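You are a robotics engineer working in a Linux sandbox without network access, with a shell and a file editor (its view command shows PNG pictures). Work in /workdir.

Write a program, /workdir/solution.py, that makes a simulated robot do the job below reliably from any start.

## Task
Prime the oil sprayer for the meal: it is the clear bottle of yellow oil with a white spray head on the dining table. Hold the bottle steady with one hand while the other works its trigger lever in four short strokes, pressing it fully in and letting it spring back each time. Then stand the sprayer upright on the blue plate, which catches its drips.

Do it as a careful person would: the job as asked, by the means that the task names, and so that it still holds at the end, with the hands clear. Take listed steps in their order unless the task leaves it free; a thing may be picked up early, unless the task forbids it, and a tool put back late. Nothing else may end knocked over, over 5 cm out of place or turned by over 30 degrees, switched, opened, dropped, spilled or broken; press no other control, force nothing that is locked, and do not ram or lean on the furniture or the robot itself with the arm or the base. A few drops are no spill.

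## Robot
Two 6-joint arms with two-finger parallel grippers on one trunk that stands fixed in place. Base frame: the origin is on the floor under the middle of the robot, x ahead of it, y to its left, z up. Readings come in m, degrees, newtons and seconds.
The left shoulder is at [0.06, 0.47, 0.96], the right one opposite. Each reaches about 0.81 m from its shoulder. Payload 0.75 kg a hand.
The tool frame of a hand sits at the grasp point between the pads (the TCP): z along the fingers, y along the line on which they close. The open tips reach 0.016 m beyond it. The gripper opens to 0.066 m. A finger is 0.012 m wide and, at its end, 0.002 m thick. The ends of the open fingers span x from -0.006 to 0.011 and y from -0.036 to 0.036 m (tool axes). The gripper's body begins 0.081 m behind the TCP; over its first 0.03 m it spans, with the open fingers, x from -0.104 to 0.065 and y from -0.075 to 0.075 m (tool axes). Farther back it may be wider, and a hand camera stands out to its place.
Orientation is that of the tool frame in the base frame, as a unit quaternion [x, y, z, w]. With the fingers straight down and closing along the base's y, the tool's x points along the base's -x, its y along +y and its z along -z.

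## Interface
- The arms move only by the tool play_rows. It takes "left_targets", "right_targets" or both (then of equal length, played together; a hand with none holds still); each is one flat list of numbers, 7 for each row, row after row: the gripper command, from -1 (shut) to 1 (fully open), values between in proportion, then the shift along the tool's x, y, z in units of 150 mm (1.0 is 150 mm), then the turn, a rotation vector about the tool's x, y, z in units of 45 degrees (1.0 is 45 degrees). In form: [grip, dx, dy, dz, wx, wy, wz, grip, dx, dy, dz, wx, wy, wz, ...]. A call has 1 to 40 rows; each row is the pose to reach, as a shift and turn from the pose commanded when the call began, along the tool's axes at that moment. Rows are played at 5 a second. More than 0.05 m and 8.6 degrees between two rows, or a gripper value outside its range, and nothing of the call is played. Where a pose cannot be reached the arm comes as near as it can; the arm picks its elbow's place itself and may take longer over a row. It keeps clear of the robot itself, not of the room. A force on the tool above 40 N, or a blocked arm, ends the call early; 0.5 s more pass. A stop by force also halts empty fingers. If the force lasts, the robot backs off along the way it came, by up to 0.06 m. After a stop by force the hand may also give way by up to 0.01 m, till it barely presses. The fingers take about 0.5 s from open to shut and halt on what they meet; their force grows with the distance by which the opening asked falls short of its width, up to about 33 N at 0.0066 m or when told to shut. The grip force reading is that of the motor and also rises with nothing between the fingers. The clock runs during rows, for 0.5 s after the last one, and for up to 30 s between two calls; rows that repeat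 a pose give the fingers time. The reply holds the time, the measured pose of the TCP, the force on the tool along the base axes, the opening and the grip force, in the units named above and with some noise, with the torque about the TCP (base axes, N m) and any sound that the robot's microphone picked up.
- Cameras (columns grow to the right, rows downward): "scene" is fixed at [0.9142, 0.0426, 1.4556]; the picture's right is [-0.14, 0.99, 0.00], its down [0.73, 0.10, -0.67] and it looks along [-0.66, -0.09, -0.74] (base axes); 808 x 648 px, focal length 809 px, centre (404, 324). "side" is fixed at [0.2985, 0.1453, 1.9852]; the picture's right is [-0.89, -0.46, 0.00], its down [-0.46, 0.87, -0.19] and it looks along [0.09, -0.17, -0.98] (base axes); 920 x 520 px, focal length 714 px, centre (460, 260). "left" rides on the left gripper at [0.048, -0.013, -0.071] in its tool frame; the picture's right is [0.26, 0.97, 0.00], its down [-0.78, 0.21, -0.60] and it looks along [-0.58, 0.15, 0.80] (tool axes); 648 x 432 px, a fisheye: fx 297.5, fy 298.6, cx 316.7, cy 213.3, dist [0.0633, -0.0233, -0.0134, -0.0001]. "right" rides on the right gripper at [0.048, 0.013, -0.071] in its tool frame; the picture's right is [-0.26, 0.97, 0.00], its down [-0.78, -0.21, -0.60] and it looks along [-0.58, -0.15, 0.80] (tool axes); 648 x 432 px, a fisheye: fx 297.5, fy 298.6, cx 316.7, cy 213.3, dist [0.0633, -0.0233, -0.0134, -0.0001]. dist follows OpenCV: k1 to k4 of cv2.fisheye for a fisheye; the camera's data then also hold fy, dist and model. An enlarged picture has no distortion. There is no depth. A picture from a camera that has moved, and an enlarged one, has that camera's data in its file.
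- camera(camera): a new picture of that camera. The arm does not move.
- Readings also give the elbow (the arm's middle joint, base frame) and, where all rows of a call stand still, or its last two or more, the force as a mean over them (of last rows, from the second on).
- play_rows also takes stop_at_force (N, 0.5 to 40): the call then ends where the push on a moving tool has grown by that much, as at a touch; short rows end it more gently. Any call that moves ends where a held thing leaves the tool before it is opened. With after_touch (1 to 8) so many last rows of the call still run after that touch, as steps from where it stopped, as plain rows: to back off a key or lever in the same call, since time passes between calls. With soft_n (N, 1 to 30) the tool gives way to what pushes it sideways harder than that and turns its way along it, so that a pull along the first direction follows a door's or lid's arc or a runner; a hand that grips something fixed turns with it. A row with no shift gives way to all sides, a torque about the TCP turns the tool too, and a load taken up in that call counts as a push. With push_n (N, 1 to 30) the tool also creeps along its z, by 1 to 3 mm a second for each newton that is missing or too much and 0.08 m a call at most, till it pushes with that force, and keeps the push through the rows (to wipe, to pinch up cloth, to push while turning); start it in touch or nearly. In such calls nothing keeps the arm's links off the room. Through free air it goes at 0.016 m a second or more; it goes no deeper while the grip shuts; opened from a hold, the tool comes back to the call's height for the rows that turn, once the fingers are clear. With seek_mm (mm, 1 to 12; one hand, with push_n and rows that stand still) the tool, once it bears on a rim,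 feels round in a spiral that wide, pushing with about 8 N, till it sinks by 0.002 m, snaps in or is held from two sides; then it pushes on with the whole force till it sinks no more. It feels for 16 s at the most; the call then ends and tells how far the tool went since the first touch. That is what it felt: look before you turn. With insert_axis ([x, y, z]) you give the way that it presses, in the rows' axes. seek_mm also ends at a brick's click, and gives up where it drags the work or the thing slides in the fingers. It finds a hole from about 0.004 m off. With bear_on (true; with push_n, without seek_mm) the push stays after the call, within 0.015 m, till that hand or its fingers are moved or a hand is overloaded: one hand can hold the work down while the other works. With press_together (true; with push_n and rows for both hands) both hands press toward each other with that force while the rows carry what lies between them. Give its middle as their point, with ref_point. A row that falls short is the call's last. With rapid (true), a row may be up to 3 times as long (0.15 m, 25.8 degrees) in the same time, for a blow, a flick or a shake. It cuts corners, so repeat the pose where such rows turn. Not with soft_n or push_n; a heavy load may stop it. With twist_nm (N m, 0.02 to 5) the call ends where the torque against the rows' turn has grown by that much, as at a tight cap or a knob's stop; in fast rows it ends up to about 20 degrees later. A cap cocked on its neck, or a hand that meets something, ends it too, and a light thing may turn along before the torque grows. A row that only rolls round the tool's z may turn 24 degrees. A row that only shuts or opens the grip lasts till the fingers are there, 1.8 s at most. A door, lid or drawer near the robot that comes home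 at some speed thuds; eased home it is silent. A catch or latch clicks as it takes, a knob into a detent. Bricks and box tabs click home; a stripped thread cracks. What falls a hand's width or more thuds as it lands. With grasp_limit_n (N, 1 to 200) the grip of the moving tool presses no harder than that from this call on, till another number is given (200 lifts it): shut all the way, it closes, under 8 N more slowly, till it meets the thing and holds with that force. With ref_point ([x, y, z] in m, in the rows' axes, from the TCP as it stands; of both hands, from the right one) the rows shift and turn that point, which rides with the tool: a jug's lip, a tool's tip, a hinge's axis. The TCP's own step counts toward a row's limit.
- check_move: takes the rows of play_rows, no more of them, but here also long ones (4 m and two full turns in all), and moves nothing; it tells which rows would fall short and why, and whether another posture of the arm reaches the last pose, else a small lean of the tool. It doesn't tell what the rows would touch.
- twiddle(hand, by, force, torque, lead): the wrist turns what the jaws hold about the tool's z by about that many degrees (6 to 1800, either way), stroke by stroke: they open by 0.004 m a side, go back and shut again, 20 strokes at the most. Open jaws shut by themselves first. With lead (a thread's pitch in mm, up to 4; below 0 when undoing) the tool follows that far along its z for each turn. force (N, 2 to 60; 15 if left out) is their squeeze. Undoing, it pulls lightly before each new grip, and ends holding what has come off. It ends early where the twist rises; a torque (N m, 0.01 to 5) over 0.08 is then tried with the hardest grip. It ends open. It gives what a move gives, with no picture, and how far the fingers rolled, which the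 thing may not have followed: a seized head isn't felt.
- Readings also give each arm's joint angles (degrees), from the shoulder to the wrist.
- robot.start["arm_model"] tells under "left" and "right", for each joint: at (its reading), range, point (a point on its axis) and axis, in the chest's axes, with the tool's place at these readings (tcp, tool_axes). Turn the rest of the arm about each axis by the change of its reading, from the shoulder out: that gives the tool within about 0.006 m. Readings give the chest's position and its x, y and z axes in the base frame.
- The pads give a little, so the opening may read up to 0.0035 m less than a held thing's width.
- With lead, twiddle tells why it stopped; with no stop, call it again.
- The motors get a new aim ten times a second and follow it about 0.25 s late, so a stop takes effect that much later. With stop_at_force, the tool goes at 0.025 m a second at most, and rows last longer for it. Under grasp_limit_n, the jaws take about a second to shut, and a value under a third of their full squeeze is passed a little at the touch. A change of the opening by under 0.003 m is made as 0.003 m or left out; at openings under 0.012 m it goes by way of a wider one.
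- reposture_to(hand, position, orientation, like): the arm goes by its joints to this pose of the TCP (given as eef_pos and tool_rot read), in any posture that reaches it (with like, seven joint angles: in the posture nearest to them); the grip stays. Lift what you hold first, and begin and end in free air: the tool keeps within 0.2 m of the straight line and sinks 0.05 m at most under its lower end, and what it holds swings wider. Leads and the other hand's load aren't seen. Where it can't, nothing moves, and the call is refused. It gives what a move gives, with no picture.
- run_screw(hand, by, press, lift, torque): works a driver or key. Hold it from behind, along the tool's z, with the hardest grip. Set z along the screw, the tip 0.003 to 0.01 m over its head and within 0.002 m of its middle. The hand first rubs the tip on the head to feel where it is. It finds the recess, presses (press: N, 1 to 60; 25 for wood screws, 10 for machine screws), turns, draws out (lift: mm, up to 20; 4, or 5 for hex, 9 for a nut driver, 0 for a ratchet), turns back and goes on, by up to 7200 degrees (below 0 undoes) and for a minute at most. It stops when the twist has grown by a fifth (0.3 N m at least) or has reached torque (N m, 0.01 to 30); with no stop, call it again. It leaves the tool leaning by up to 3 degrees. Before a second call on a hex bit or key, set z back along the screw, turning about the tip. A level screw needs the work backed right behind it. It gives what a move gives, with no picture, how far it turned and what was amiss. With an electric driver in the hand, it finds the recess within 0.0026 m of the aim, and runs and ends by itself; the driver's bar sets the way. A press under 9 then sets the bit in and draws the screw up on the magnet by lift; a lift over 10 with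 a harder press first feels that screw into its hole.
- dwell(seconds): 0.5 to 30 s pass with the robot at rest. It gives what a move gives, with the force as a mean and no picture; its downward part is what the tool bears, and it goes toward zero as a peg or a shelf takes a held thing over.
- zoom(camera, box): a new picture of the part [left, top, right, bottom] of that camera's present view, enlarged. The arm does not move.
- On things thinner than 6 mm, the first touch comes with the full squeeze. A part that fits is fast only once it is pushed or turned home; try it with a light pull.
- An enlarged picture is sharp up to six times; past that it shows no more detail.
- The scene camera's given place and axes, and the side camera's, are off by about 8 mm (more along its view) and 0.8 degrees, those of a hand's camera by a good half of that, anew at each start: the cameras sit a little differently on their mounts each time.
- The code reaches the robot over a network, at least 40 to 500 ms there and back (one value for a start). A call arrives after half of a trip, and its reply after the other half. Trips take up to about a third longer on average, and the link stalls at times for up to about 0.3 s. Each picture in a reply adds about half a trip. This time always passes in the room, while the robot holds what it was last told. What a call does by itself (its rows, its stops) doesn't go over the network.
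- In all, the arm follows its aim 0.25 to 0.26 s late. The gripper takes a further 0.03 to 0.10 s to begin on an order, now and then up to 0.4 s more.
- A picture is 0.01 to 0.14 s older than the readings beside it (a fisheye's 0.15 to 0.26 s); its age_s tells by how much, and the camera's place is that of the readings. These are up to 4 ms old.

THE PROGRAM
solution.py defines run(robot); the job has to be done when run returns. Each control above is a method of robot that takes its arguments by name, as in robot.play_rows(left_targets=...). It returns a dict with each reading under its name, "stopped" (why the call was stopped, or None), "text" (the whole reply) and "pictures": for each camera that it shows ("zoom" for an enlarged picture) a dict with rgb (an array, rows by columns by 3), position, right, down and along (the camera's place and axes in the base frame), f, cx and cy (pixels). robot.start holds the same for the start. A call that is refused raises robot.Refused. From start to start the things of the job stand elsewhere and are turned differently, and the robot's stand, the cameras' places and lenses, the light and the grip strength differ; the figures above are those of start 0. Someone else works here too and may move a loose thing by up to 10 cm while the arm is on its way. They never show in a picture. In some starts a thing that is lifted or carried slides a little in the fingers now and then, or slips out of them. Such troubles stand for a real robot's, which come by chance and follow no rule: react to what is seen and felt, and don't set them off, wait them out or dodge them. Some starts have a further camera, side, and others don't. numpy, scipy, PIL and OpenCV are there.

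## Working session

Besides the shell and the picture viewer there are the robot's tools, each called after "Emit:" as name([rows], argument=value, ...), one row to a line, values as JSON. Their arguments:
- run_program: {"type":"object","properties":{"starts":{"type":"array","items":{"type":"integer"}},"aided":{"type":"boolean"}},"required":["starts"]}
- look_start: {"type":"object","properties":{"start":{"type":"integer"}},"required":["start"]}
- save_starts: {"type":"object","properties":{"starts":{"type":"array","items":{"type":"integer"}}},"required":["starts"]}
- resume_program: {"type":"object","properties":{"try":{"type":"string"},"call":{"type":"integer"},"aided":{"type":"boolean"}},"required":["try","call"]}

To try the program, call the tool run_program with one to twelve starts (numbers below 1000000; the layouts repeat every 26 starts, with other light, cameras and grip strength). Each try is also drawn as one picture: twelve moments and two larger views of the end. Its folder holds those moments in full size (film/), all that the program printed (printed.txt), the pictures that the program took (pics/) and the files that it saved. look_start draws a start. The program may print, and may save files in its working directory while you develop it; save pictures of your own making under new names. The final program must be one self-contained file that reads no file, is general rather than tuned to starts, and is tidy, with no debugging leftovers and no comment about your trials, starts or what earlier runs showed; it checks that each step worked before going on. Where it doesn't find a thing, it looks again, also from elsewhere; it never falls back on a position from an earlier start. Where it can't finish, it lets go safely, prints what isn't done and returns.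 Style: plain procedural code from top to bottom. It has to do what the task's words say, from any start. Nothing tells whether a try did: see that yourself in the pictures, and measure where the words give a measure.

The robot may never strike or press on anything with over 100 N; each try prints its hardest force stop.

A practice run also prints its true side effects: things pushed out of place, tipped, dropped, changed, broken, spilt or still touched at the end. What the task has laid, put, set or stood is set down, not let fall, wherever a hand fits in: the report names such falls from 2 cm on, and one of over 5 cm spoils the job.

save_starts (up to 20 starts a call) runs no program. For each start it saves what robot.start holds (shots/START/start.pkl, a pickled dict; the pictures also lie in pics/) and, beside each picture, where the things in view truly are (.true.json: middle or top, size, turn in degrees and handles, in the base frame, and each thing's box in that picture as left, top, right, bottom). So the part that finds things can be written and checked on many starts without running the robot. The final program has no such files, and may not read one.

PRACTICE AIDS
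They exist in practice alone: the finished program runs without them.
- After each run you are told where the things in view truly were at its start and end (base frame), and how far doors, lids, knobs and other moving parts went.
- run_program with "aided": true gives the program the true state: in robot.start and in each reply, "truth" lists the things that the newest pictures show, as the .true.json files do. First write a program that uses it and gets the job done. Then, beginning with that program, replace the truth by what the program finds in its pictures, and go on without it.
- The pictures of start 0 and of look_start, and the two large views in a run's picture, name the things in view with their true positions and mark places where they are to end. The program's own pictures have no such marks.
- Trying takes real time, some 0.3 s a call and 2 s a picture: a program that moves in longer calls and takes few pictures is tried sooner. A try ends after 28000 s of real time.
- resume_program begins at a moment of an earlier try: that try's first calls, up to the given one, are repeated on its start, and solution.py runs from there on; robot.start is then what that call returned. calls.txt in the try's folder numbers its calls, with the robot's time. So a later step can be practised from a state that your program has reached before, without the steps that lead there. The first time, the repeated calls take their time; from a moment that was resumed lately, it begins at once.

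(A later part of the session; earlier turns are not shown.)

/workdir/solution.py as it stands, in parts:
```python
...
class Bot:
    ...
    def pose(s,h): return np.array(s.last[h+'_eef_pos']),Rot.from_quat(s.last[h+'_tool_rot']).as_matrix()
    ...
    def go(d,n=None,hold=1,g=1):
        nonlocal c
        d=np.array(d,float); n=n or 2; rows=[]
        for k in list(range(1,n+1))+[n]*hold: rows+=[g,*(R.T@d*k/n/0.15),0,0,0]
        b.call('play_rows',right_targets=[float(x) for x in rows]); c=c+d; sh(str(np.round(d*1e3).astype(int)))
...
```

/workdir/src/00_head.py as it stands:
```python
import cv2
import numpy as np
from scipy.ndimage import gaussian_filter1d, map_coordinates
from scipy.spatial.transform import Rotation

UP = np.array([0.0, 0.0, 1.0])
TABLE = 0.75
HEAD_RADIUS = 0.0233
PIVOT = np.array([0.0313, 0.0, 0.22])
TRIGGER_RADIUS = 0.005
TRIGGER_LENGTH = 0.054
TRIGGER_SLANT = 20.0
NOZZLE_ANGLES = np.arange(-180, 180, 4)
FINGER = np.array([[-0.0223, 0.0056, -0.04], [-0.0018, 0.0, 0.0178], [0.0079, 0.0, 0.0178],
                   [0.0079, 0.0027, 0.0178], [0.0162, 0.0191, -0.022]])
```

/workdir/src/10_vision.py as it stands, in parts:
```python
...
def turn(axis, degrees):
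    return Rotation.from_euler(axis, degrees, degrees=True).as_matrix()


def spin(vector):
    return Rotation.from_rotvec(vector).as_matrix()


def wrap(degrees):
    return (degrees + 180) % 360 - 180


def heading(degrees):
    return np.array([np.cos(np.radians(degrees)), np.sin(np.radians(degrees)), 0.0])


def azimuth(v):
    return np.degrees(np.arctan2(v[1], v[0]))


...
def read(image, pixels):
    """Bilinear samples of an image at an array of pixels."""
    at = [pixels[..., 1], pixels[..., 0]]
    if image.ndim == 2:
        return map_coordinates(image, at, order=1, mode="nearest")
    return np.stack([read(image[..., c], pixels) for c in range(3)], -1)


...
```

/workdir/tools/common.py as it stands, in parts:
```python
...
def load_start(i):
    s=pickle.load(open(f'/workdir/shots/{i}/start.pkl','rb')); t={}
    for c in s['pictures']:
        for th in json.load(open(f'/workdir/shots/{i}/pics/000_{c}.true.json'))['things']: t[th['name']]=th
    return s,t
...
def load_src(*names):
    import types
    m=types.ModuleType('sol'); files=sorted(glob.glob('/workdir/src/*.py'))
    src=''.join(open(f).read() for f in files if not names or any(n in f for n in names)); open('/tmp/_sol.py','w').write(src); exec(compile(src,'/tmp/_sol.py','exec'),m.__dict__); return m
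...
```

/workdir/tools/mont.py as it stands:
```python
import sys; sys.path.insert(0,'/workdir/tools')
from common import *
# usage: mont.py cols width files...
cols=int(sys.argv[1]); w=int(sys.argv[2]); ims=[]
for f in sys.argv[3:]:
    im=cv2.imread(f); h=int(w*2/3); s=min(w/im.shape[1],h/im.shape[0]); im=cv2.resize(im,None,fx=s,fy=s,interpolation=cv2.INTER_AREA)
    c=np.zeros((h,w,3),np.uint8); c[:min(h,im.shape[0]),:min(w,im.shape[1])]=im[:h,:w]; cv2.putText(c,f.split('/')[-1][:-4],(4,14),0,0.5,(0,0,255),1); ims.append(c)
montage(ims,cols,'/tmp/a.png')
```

```bash
cd /workdir && python3 - <<'E'
import sys; sys.path.insert(0,'tools')
from common import *
np.set_printoptions(suppress=True,precision=4,linewidth=200)
for i in (0,1,7,13,22):
    s,t=load_start(i)
    print(i,s['chest position'],s['chest axes'],s['right_joint angles'],s['left_joint angles'])
s,t=load_start(0)
print(s.keys()); print(s['arm_model']['right']); print(s['text'][:1500])
E
cat runs/005_start0/calls.txt | head -20
```

```text
0 [-0.0001, -0.0001, 0.96] [[1.0, 0.0, 0.0], [0.0, 1.0, 0.0], [0.0, 0.0, 1.0]] [49.9, 5.3, 0.0, 80.9, 0.1, 94.5, 49.8] [51.2, 13.3, 0.0, 79.6, 0.0, 87.9, 51.1]
1 [-0.0001, -0.0001, 0.96] [[1.0, 0.0, 0.0], [0.0, 1.0, 0.0], [0.0, 0.0, 1.0]] [49.8, 4.4, 0.0, 75.8, 0.1, 100.2, 49.7] [53.6, 25.4, 0.0, 66.4, 0.0, 89.0, 53.6]
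7 [0.0001, 0.0001, 0.9601] [[1.0, 0.0, 0.0], [0.0, 1.0, 0.0], [0.0, 0.0, 1.0]] [-46.0, 3.5, 0.0, 100.1, 0.0, 78.4, -45.9] [53.4, 24.0, 0.0, 68.7, -0.1, 88.1, 53.3]
13 [-0.0001, -0.0001, 0.96] [[1.0, 0.0, 0.0], [0.0, 1.0, 0.0], [0.0, 0.0, 1.0]] [53.7, 25.3, 0.0, 66.7, 0.0, 88.8, 53.6] [49.4, 1.7, 0.0, 81.5, 0.0, 97.4, 49.3]
22 [-0.0002, 0.0001, 0.96] [[1.0, 0.0, 0.0], [0.0, 1.0, 0.0], [0.0, 0.0, 1.0]] [-31.1, 3.7, 0.0, 100.4, 0.0, 78.2, -31.1] [39.2, 1.9, 0.0, 94.8, 0.0, 83.9, 39.0]
dict_keys(['stopped', 'text', 't', 'left_eef_pos', 'left_tool_rot', 'left_force', 'left_wrist_torque', 'left_opening', 'left_gripper_force', 'left_joint angles', 'left_elbow', 'right_eef_pos', 'right_tool_rot', 'right_force', 'right_wrist_torque', 'right_opening', 'right_gripper_force', 'right_joint angles', 'right_elbow', 'chest position', 'chest axes', 'pictures', 'arm_model'])
{'at': [49.88, 5.29, 0.0, 80.85, 0.13, 94.54, 49.78], 'range': [[-175.0, 175.0], [-104.0, 70.0], [0.0, 0.0], [2.0, 178.0], [-175.0, 175.0], [-105.0, 126.0], [-175.0, 175.0]], 'point': [[0.06, -0.47, -0.0481], [0.06, -0.47, 0.0], [0.06, -0.47, 0.0], [0.116, -0.4035, 0.2932], [0.2446, -0.2509, 0.3067], [0.3089, -0.1746, 0.3134], [0.3079, -0.1754, 0.2086]], 'axis': [[0.0, 0.0, 1.0], [-0.7648, 0.6443, 0.0], [0.0, 0.0, 0.0], [-0.7648, 0.6443, 0.0], [0.6429, 0.763, 0.0672], [-0.7648, 0.6442, 0.0022], [-0.0094, -0.0078, -0.9999]], 'slides': [False, False, False, False, False, False, False], 'tcp': [0.3071, -0.1761, 0.1136], 'tool_axes': [[-1.0, -0.0011, 0.0087], [-0.0012, 1.0, -0.0078], [-0.0086, -0.0078, -0.9999]]}
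t: 0.0
left_eef_pos: [0.3256, 0.1393, 1.0231]
left_tool_rot: [0.001, 1.0, 0.005, -0.004]
left_force: [0.3, -0.7, 0.2]
left_wrist_torque: [0.02, -0.05, 0.0]
left_opening: 0.066
left_gripper_force: 0.0
left_joint angles: [51.2, 13.3, 0.0, 79.6, 0.0, 87.9, 51.1]
left_elbow: [0.14, 0.371, 1.238]
right_eef_pos: [0.307, -0.1761, 1.0737]
right_tool_rot: [-0.001, 1.0, -0.003, -0.004]
right_force: [0.2, 0.8, -0.1]
right_wrist_torque: [0.01, 0.02, 0.0]
right_opening: 0.066
right_gripper_force: 0.1
right_joint angles: [49.9, 5.3, 0.0, 80.9, 0.1, 94.5, 49.8]
right_elbow: [0.1162, -0.403, 1.2532]
chest position: [-0.0001, -0.0001, 0.96]
chest axes: [[1.0, 0.0, 0.0], [0.0, 1.0, 0.0], [0.0, 0.0, 1.0]]
1 1.1 s dwell
2 1.2 s camera
3 1.9 s camera
4 5.6 s reposture_to
5 7.4 s play_rows
6 7.5 s camera
7 10.1 s play_rows
8 11.1 s play_rows
9 11.2 s camera
10 13.2 s play_rows
11 14.3 s play_rows
12 14.4 s camera
13 15.9 s play_rows
14 16.9 s play_rows
15 17.1 s camera
16 19.2 s play_rows
17 19.3 s camera
18 21.6 s play_rows
19 21.7 s camera
20 22.4 s camera
```

```bash
cd /workdir && python3 tools/mont.py 3 640 shots/{0,1,3,13,16,21,22,9,10}/pics/000_side.png
```

```text
(no output)
```

View /tmp/a.png

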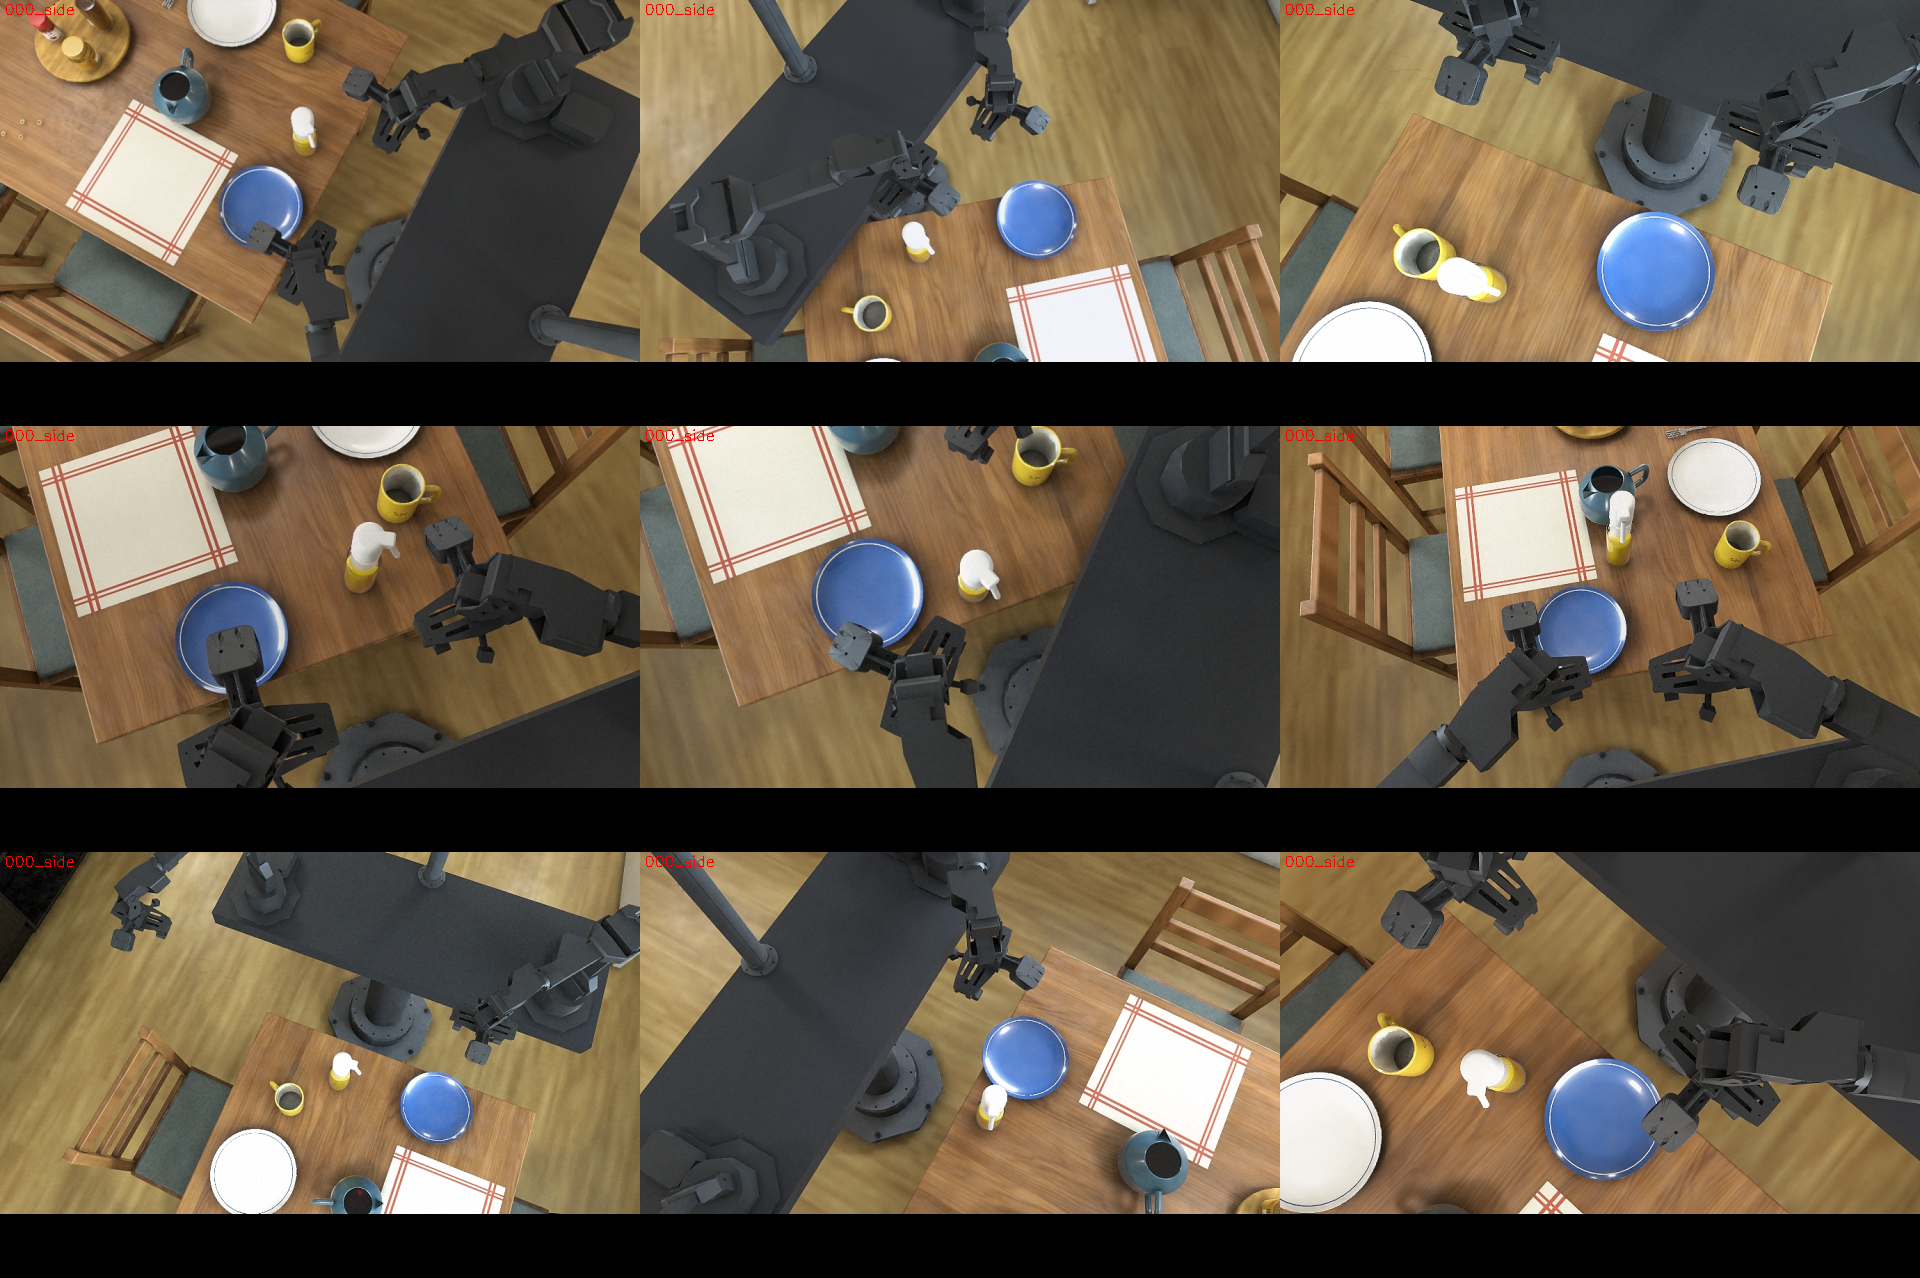

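```bash
cd /workdir
mkdir -p dev && cat > src/20_motion.py <<'E'


# ---------------------------------------------------------------- the arms

def aim(direction, pitch):
    """Tool axes for fingers that point along an azimuth, pitch degrees below level, camera underneath."""
    return turn("z", direction) @ turn("y", 90 + pitch)


def forward(hand, joints):
    """Tool pose for the angles of base, shoulder, elbow and the three wrist joints."""
    base, shoulder, elbow, twist, bend, roll = joints
    upper = turn("z", base) @ turn("y", shoulder)
    fore = upper @ turn("y", elbow)
    tool = fore @ turn("ZYZ", [twist, bend, roll])
    return SHOULDER[hand] + upper @ UPPER_ARM + FOREARM * fore[:, 2] + HAND * tool[:, 2], tool


def inverse(hand, tcp, tool):
    """Joint angles for a tool pose, with the elbow up and the forearm twisted least."""
    wrist = tcp - HAND * tool[:, 2] - SHOULDER[hand]
    stretch, upper = np.linalg.norm(wrist), np.linalg.norm(UPPER_ARM)
    slope = np.degrees(np.arccos(wrist[2] / stretch))

    def corner(near, far):
        return np.degrees(np.arccos(np.clip((near ** 2 + stretch ** 2 - far ** 2) / (2 * near * stretch), -1, 1)))

    shoulder = slope - corner(upper, FOREARM) - np.degrees(np.arcsin(UPPER_ARM[0] / upper))
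    fore = slope + corner(FOREARM, upper)
    rest = (turn("z", azimuth(wrist)) @ turn("y", fore)).T @ tool
    sign = 1 if rest[0, 2] >= 0 else -1
    return np.array([azimuth(wrist), shoulder, fore - shoulder, azimuth(sign * rest[:, 2]),
                     sign * np.degrees(np.arccos(np.clip(rest[2, 2], -1, 1))),
                     azimuth(sign * rest[2] * [-1, 1, 0])])


def call(job, name, **arguments):
    reply = getattr(job.robot, name)(**arguments)
    if "left_eef_pos" in reply:
        job.readings = reply
    return reply


def pose_of(job, hand):
    return (np.array(job.readings[hand + "_eef_pos"]),
            Rotation.from_quat(job.readings[hand + "_tool_rot"]).as_matrix())


def rotation_vector(matrix):
    return Rotation.from_matrix(matrix).as_rotvec()


def pose_error(job, hand, goal):
    """The shift and the turn (rotation vector) that would take a hand to a goal pose."""
    tcp, tool = pose_of(job, hand)
    return goal[0] - tcp, rotation_vector(goal[1] @ tool.T)


def travel(job, hand, goal):
    """Swing a hand through free air to a pose, by its joints."""
    joints = inverse(hand, *goal)
    slack = np.clip(SLACK_GAIN * (joints - inverse(hand, *pose_of(job, hand))), -SLACK, SLACK)
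    tcp, tool = forward(hand, joints + SAG + slack)
    mirror = SIDE[hand] * -1
    like = np.insert(joints * [mirror, 1, 1, mirror, 1, mirror], 2, 0)
    reply = call(job, "reposture_to", hand=hand, position=tcp.tolist(), like=like.tolist(),
                 orientation=Rotation.from_matrix(tool).as_quat().tolist())
    job.slack[hand] = slack
    if reply["stopped"]:
        raise Trouble(f"the {hand} arm was stopped on its way: {reply['stopped']}")


def drive(job, goals, speed=0.12, loads=None):
    """Play one straight move of each hand in goals and return why it was stopped, if it was.

    Friction leaves every joint some slack, so each is led by that much the way it has to go.
    loads gives a further shift and turn of a hand's command, to bear a force.
    """
    loads = loads or {}
    errors = {hand: pose_error(job, hand, goal) for hand, goal in goals.items()}
    length = max(np.linalg.norm(shift) + 0.25 * np.linalg.norm(twist)
                 for shift, twist in [*errors.values(), *loads.values()])
    count = int(np.clip(np.ceil(5 * length / speed), 2, 38))
    rows, wanted = {}, {}
    for hand, (shift, twist) in errors.items():
        tcp, tool = pose_of(job, hand)
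        push, lean = loads.get(hand, np.zeros((2, 3)))
        begin = joints = inverse(hand, tcp, tool)
        slack = job.slack[hand]
        origin, axes = forward(hand, joints + SAG + slack)
        rows[hand] = []
        for k in [*range(1, count + 1), count]:
            part = k / count - 0.6 * np.sin(2 * np.pi * k / count) / (2 * np.pi)
            before, joints = joints, inverse(hand, tcp + part * shift, spin(part * twist) @ tool)
            slack = np.clip(slack + SLACK_GAIN * (joints - before), -SLACK, SLACK)
            place, attitude = forward(hand, joints + SAG + slack)
            rows[hand] += [job.grip[hand], *((place + part * push - origin) @ axes / 0.15),
                           *(rotation_vector(axes.T @ spin(part * lean) @ attitude) / np.radians(45))]
        wanted[hand] = joints + slack
    reply = call(job, "play_rows", **{hand + "_targets": [float(x) for x in rows[hand]] for hand in rows})
    for hand in goals:
        job.slack[hand] = np.clip(wanted[hand] - inverse(hand, *pose_of(job, hand)), -SLACK, SLACK)
    return reply["stopped"]


def move(job, goals, speed=0.12, tolerance=0.003):
    """Move in a straight line and correct until the readings show each hand at its goal."""
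    for _ in range(5):
        stopped = drive(job, goals, speed)
        if stopped:
            raise Trouble(f"a move was stopped: {stopped}")
        goals = {hand: goal for hand, goal in goals.items()
                 if np.linalg.norm(pose_error(job, hand, goal)[0]) > tolerance}
        if not goals:
            return
    for hand, goal in goals.items():
        if np.linalg.norm(pose_error(job, hand, goal)[0]) > tolerance + 0.01:
            raise Trouble(f"the {hand} hand does not get to its goal")


def set_grip(job, hand, grip):
    job.grip[hand] = grip
    call(job, "play_rows", **{hand + "_targets": [grip, 0, 0, 0, 0, 0, 0] * 4})
E
python3 - <<'E'
s=open('/workdir/src/00_head.py').read()
s=s.replace("import cv2\n","from types import SimpleNamespace\n\nimport cv2\n")
s+='''
SIDE = {"left": 1, "right": -1}
OTHER = {"left": "right", "right": "left"}
SHOULDER = {hand: np.array([0.06, 0.47 * side, 0.96]) for hand, side in SIDE.items()}
UPPER_ARM = np.array([0.06, 0.0, 0.3])
FOREARM = 0.3
HAND = 0.2
SAG = np.array([0.0, -1.3, -0.55, 0.0, 0.0, 0.0])
SLACK = np.array([0.15, 1.05, 0.5, 0.0, 0.0, 0.0])
SLACK_GAIN = 10


class Trouble(Exception):
    """A step did not go as planned."""
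'''
open('/workdir/src/00_head.py','w').write(s)
E
cat > tools/build.sh <<'E'
#!/bin/bash
cd /workdir; cat src/*.py "$@" > solution.py; python3 -m py_compile solution.py && wc -l solution.py
E
chmod +x tools/build.sh
cat > dev/collect.py <<'E'

import pickle
def truth_of(job):
    out={}
    for t in job.readings.get('truth',[]): out[t['name']]=t
    job.truth.update(out); return job.truth
def true_pose(job):
    o=truth_of(job)['oil sprayer']; a=np.radians(o['yaw'])
    return np.array([o['centre'][0]+0.004*np.cos(a),o['centre'][1]+0.004*np.sin(a),o['foot_top_z'][0]]),wrap(o['yaw']+180)
_drive=drive
def drive(job,goals,*a,**k):
    r=_drive(job,goals,*a,**k)
    for h,g in goals.items():
        s,t=pose_error(job,h,g); print('  drive',h,'err',np.round(-s*1e3,1),np.round(-np.degrees(t),1),'slack',np.round(job.slack[h][:3],2),'F',job.readings[h+'_force'],'t',job.readings['t'],r or '')
    return r
def run(robot):
    np.set_printoptions(suppress=True,linewidth=200)
    job=SimpleNamespace(robot=robot,readings=robot.start,grip={'left':1,'right':1},slack={h:np.zeros(6) for h in SIDE},truth={})
    data=[]
    def shot(tag,cam):
        r=call(job,'camera',camera=cam); job.truth.update({t['name']:t for t in r.get('truth',[])})
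        data.append(dict(tag=tag,cam=cam,pic=r['pictures'][cam],readings={k:v for k,v in job.readings.items() if k not in('pictures','arm_model')},truth=dict(job.truth)))
    for c in ('left','right','scene'): data.append(dict(tag='start',cam=c,pic=robot.start['pictures'][c],readings={k:v for k,v in job.readings.items() if k not in('pictures','arm_model')},truth=dict(truth_of(job))))
    try:
        move(job,{h:(np.array([*pose_of(job,h)[0][:2],1.15]),pose_of(job,h)[1]) for h in SIDE},0.15,0.02)
        for h in SIDE:
            g=(np.array([0.30,0.28*SIDE[h],1.18]),aim(-30*SIDE[h],72)); travel(job,h,g); print('park',h,np.round(pose_error(job,h,g)[0]*1e3,1),job.readings[h+'_joint angles'],job.readings['t'])
        call(job,'dwell',seconds=0.5)
        for c in ('left','right','scene'): shot('park',c)
        P,nz=true_pose(job); h='right' if P[0]>0.42 else 'left'; az=azimuth(P-SHOULDER[h])
        g=(P+[0,0,0.33]-0.13*heading(az),aim(az,62)); travel(job,h,g); call(job,'dwell',seconds=0.5); shot('close',h); print('close',h,np.round(pose_error(job,h,g)[0]*1e3,1),job.readings[h+'_joint angles'])
        az+=SIDE[h]*(25 if h=='right' else 0); R=aim(az,15)
        travel(job,h,(P+[0,0,0.32]-0.15*heading(az),R))
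        move(job,{h:(P+[0,0,0.165]-0.15*heading(az),R)}); shot('stand',h)
        move(job,{h:(P+[0,0,0.115]-0.11*heading(az),R)},0.08,0.002); shot('stand2',h)
        move(job,{h:(P+[0,0,0.115]-0.15*heading(az),R)},0.08,0.002)
        move(job,{h:(P+[0,0,0.115]-0.11*heading(az),R)},0.05,0.002)
        move(job,{h:(P+[0,0,0.130]-0.11*heading(az),R)},0.05,0.002)
        move(job,{h:(P+[0,0,0.125]-0.11*heading(az),R)},0.05,0.002)
    except (Trouble,robot.Refused) as e: print('TROUBLE',e)
    pickle.dump(data,open('data.pkl','wb'))
E
tools/build.sh dev/collect.py && python3 - <<'E'
import sys; sys.path.insert(0,'/workdir/tools')
from common import *
S=load_src()
s,t=load_start(7)
for h in('left','right'):
    p=np.array(s[h+'_eef_pos']); R=S.Rotation.from_quat(s[h+'_tool_rot']).as_matrix(); q=S.inverse(h,p,R); print(q.round(1),s[h+'_joint angles'],np.abs(S.forward(h,q)[0]-p).max(),np.abs(S.forward(h,q)[1]-R).max())
R=S.aim(60,15);p=np.array([.47,-.08,.9]);q=S.inverse('right',p,R);print(q,np.abs(S.forward('right',q)[1]-R).max())
E
```

```text
584 solution.py
[-53.4  23.8  68.9   0.1  88.  -53.3] [53.4, 24.0, 0.0, 68.7, -0.1, 88.1, 53.3] 1.1102230246251565e-16 2.0383000842727483e-16
[-46.    3.4 100.1   0.   78.5 -45.9] [-46.0, 3.5, 0.0, 100.1, 0.0, 78.4, -45.9] 1.1102230246251565e-16 2.220446049250313e-16
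[ 35.396317    29.99192061 112.52888036 -36.70377103 -42.28809063
  22.11705362] 4.996003610813204e-16
```

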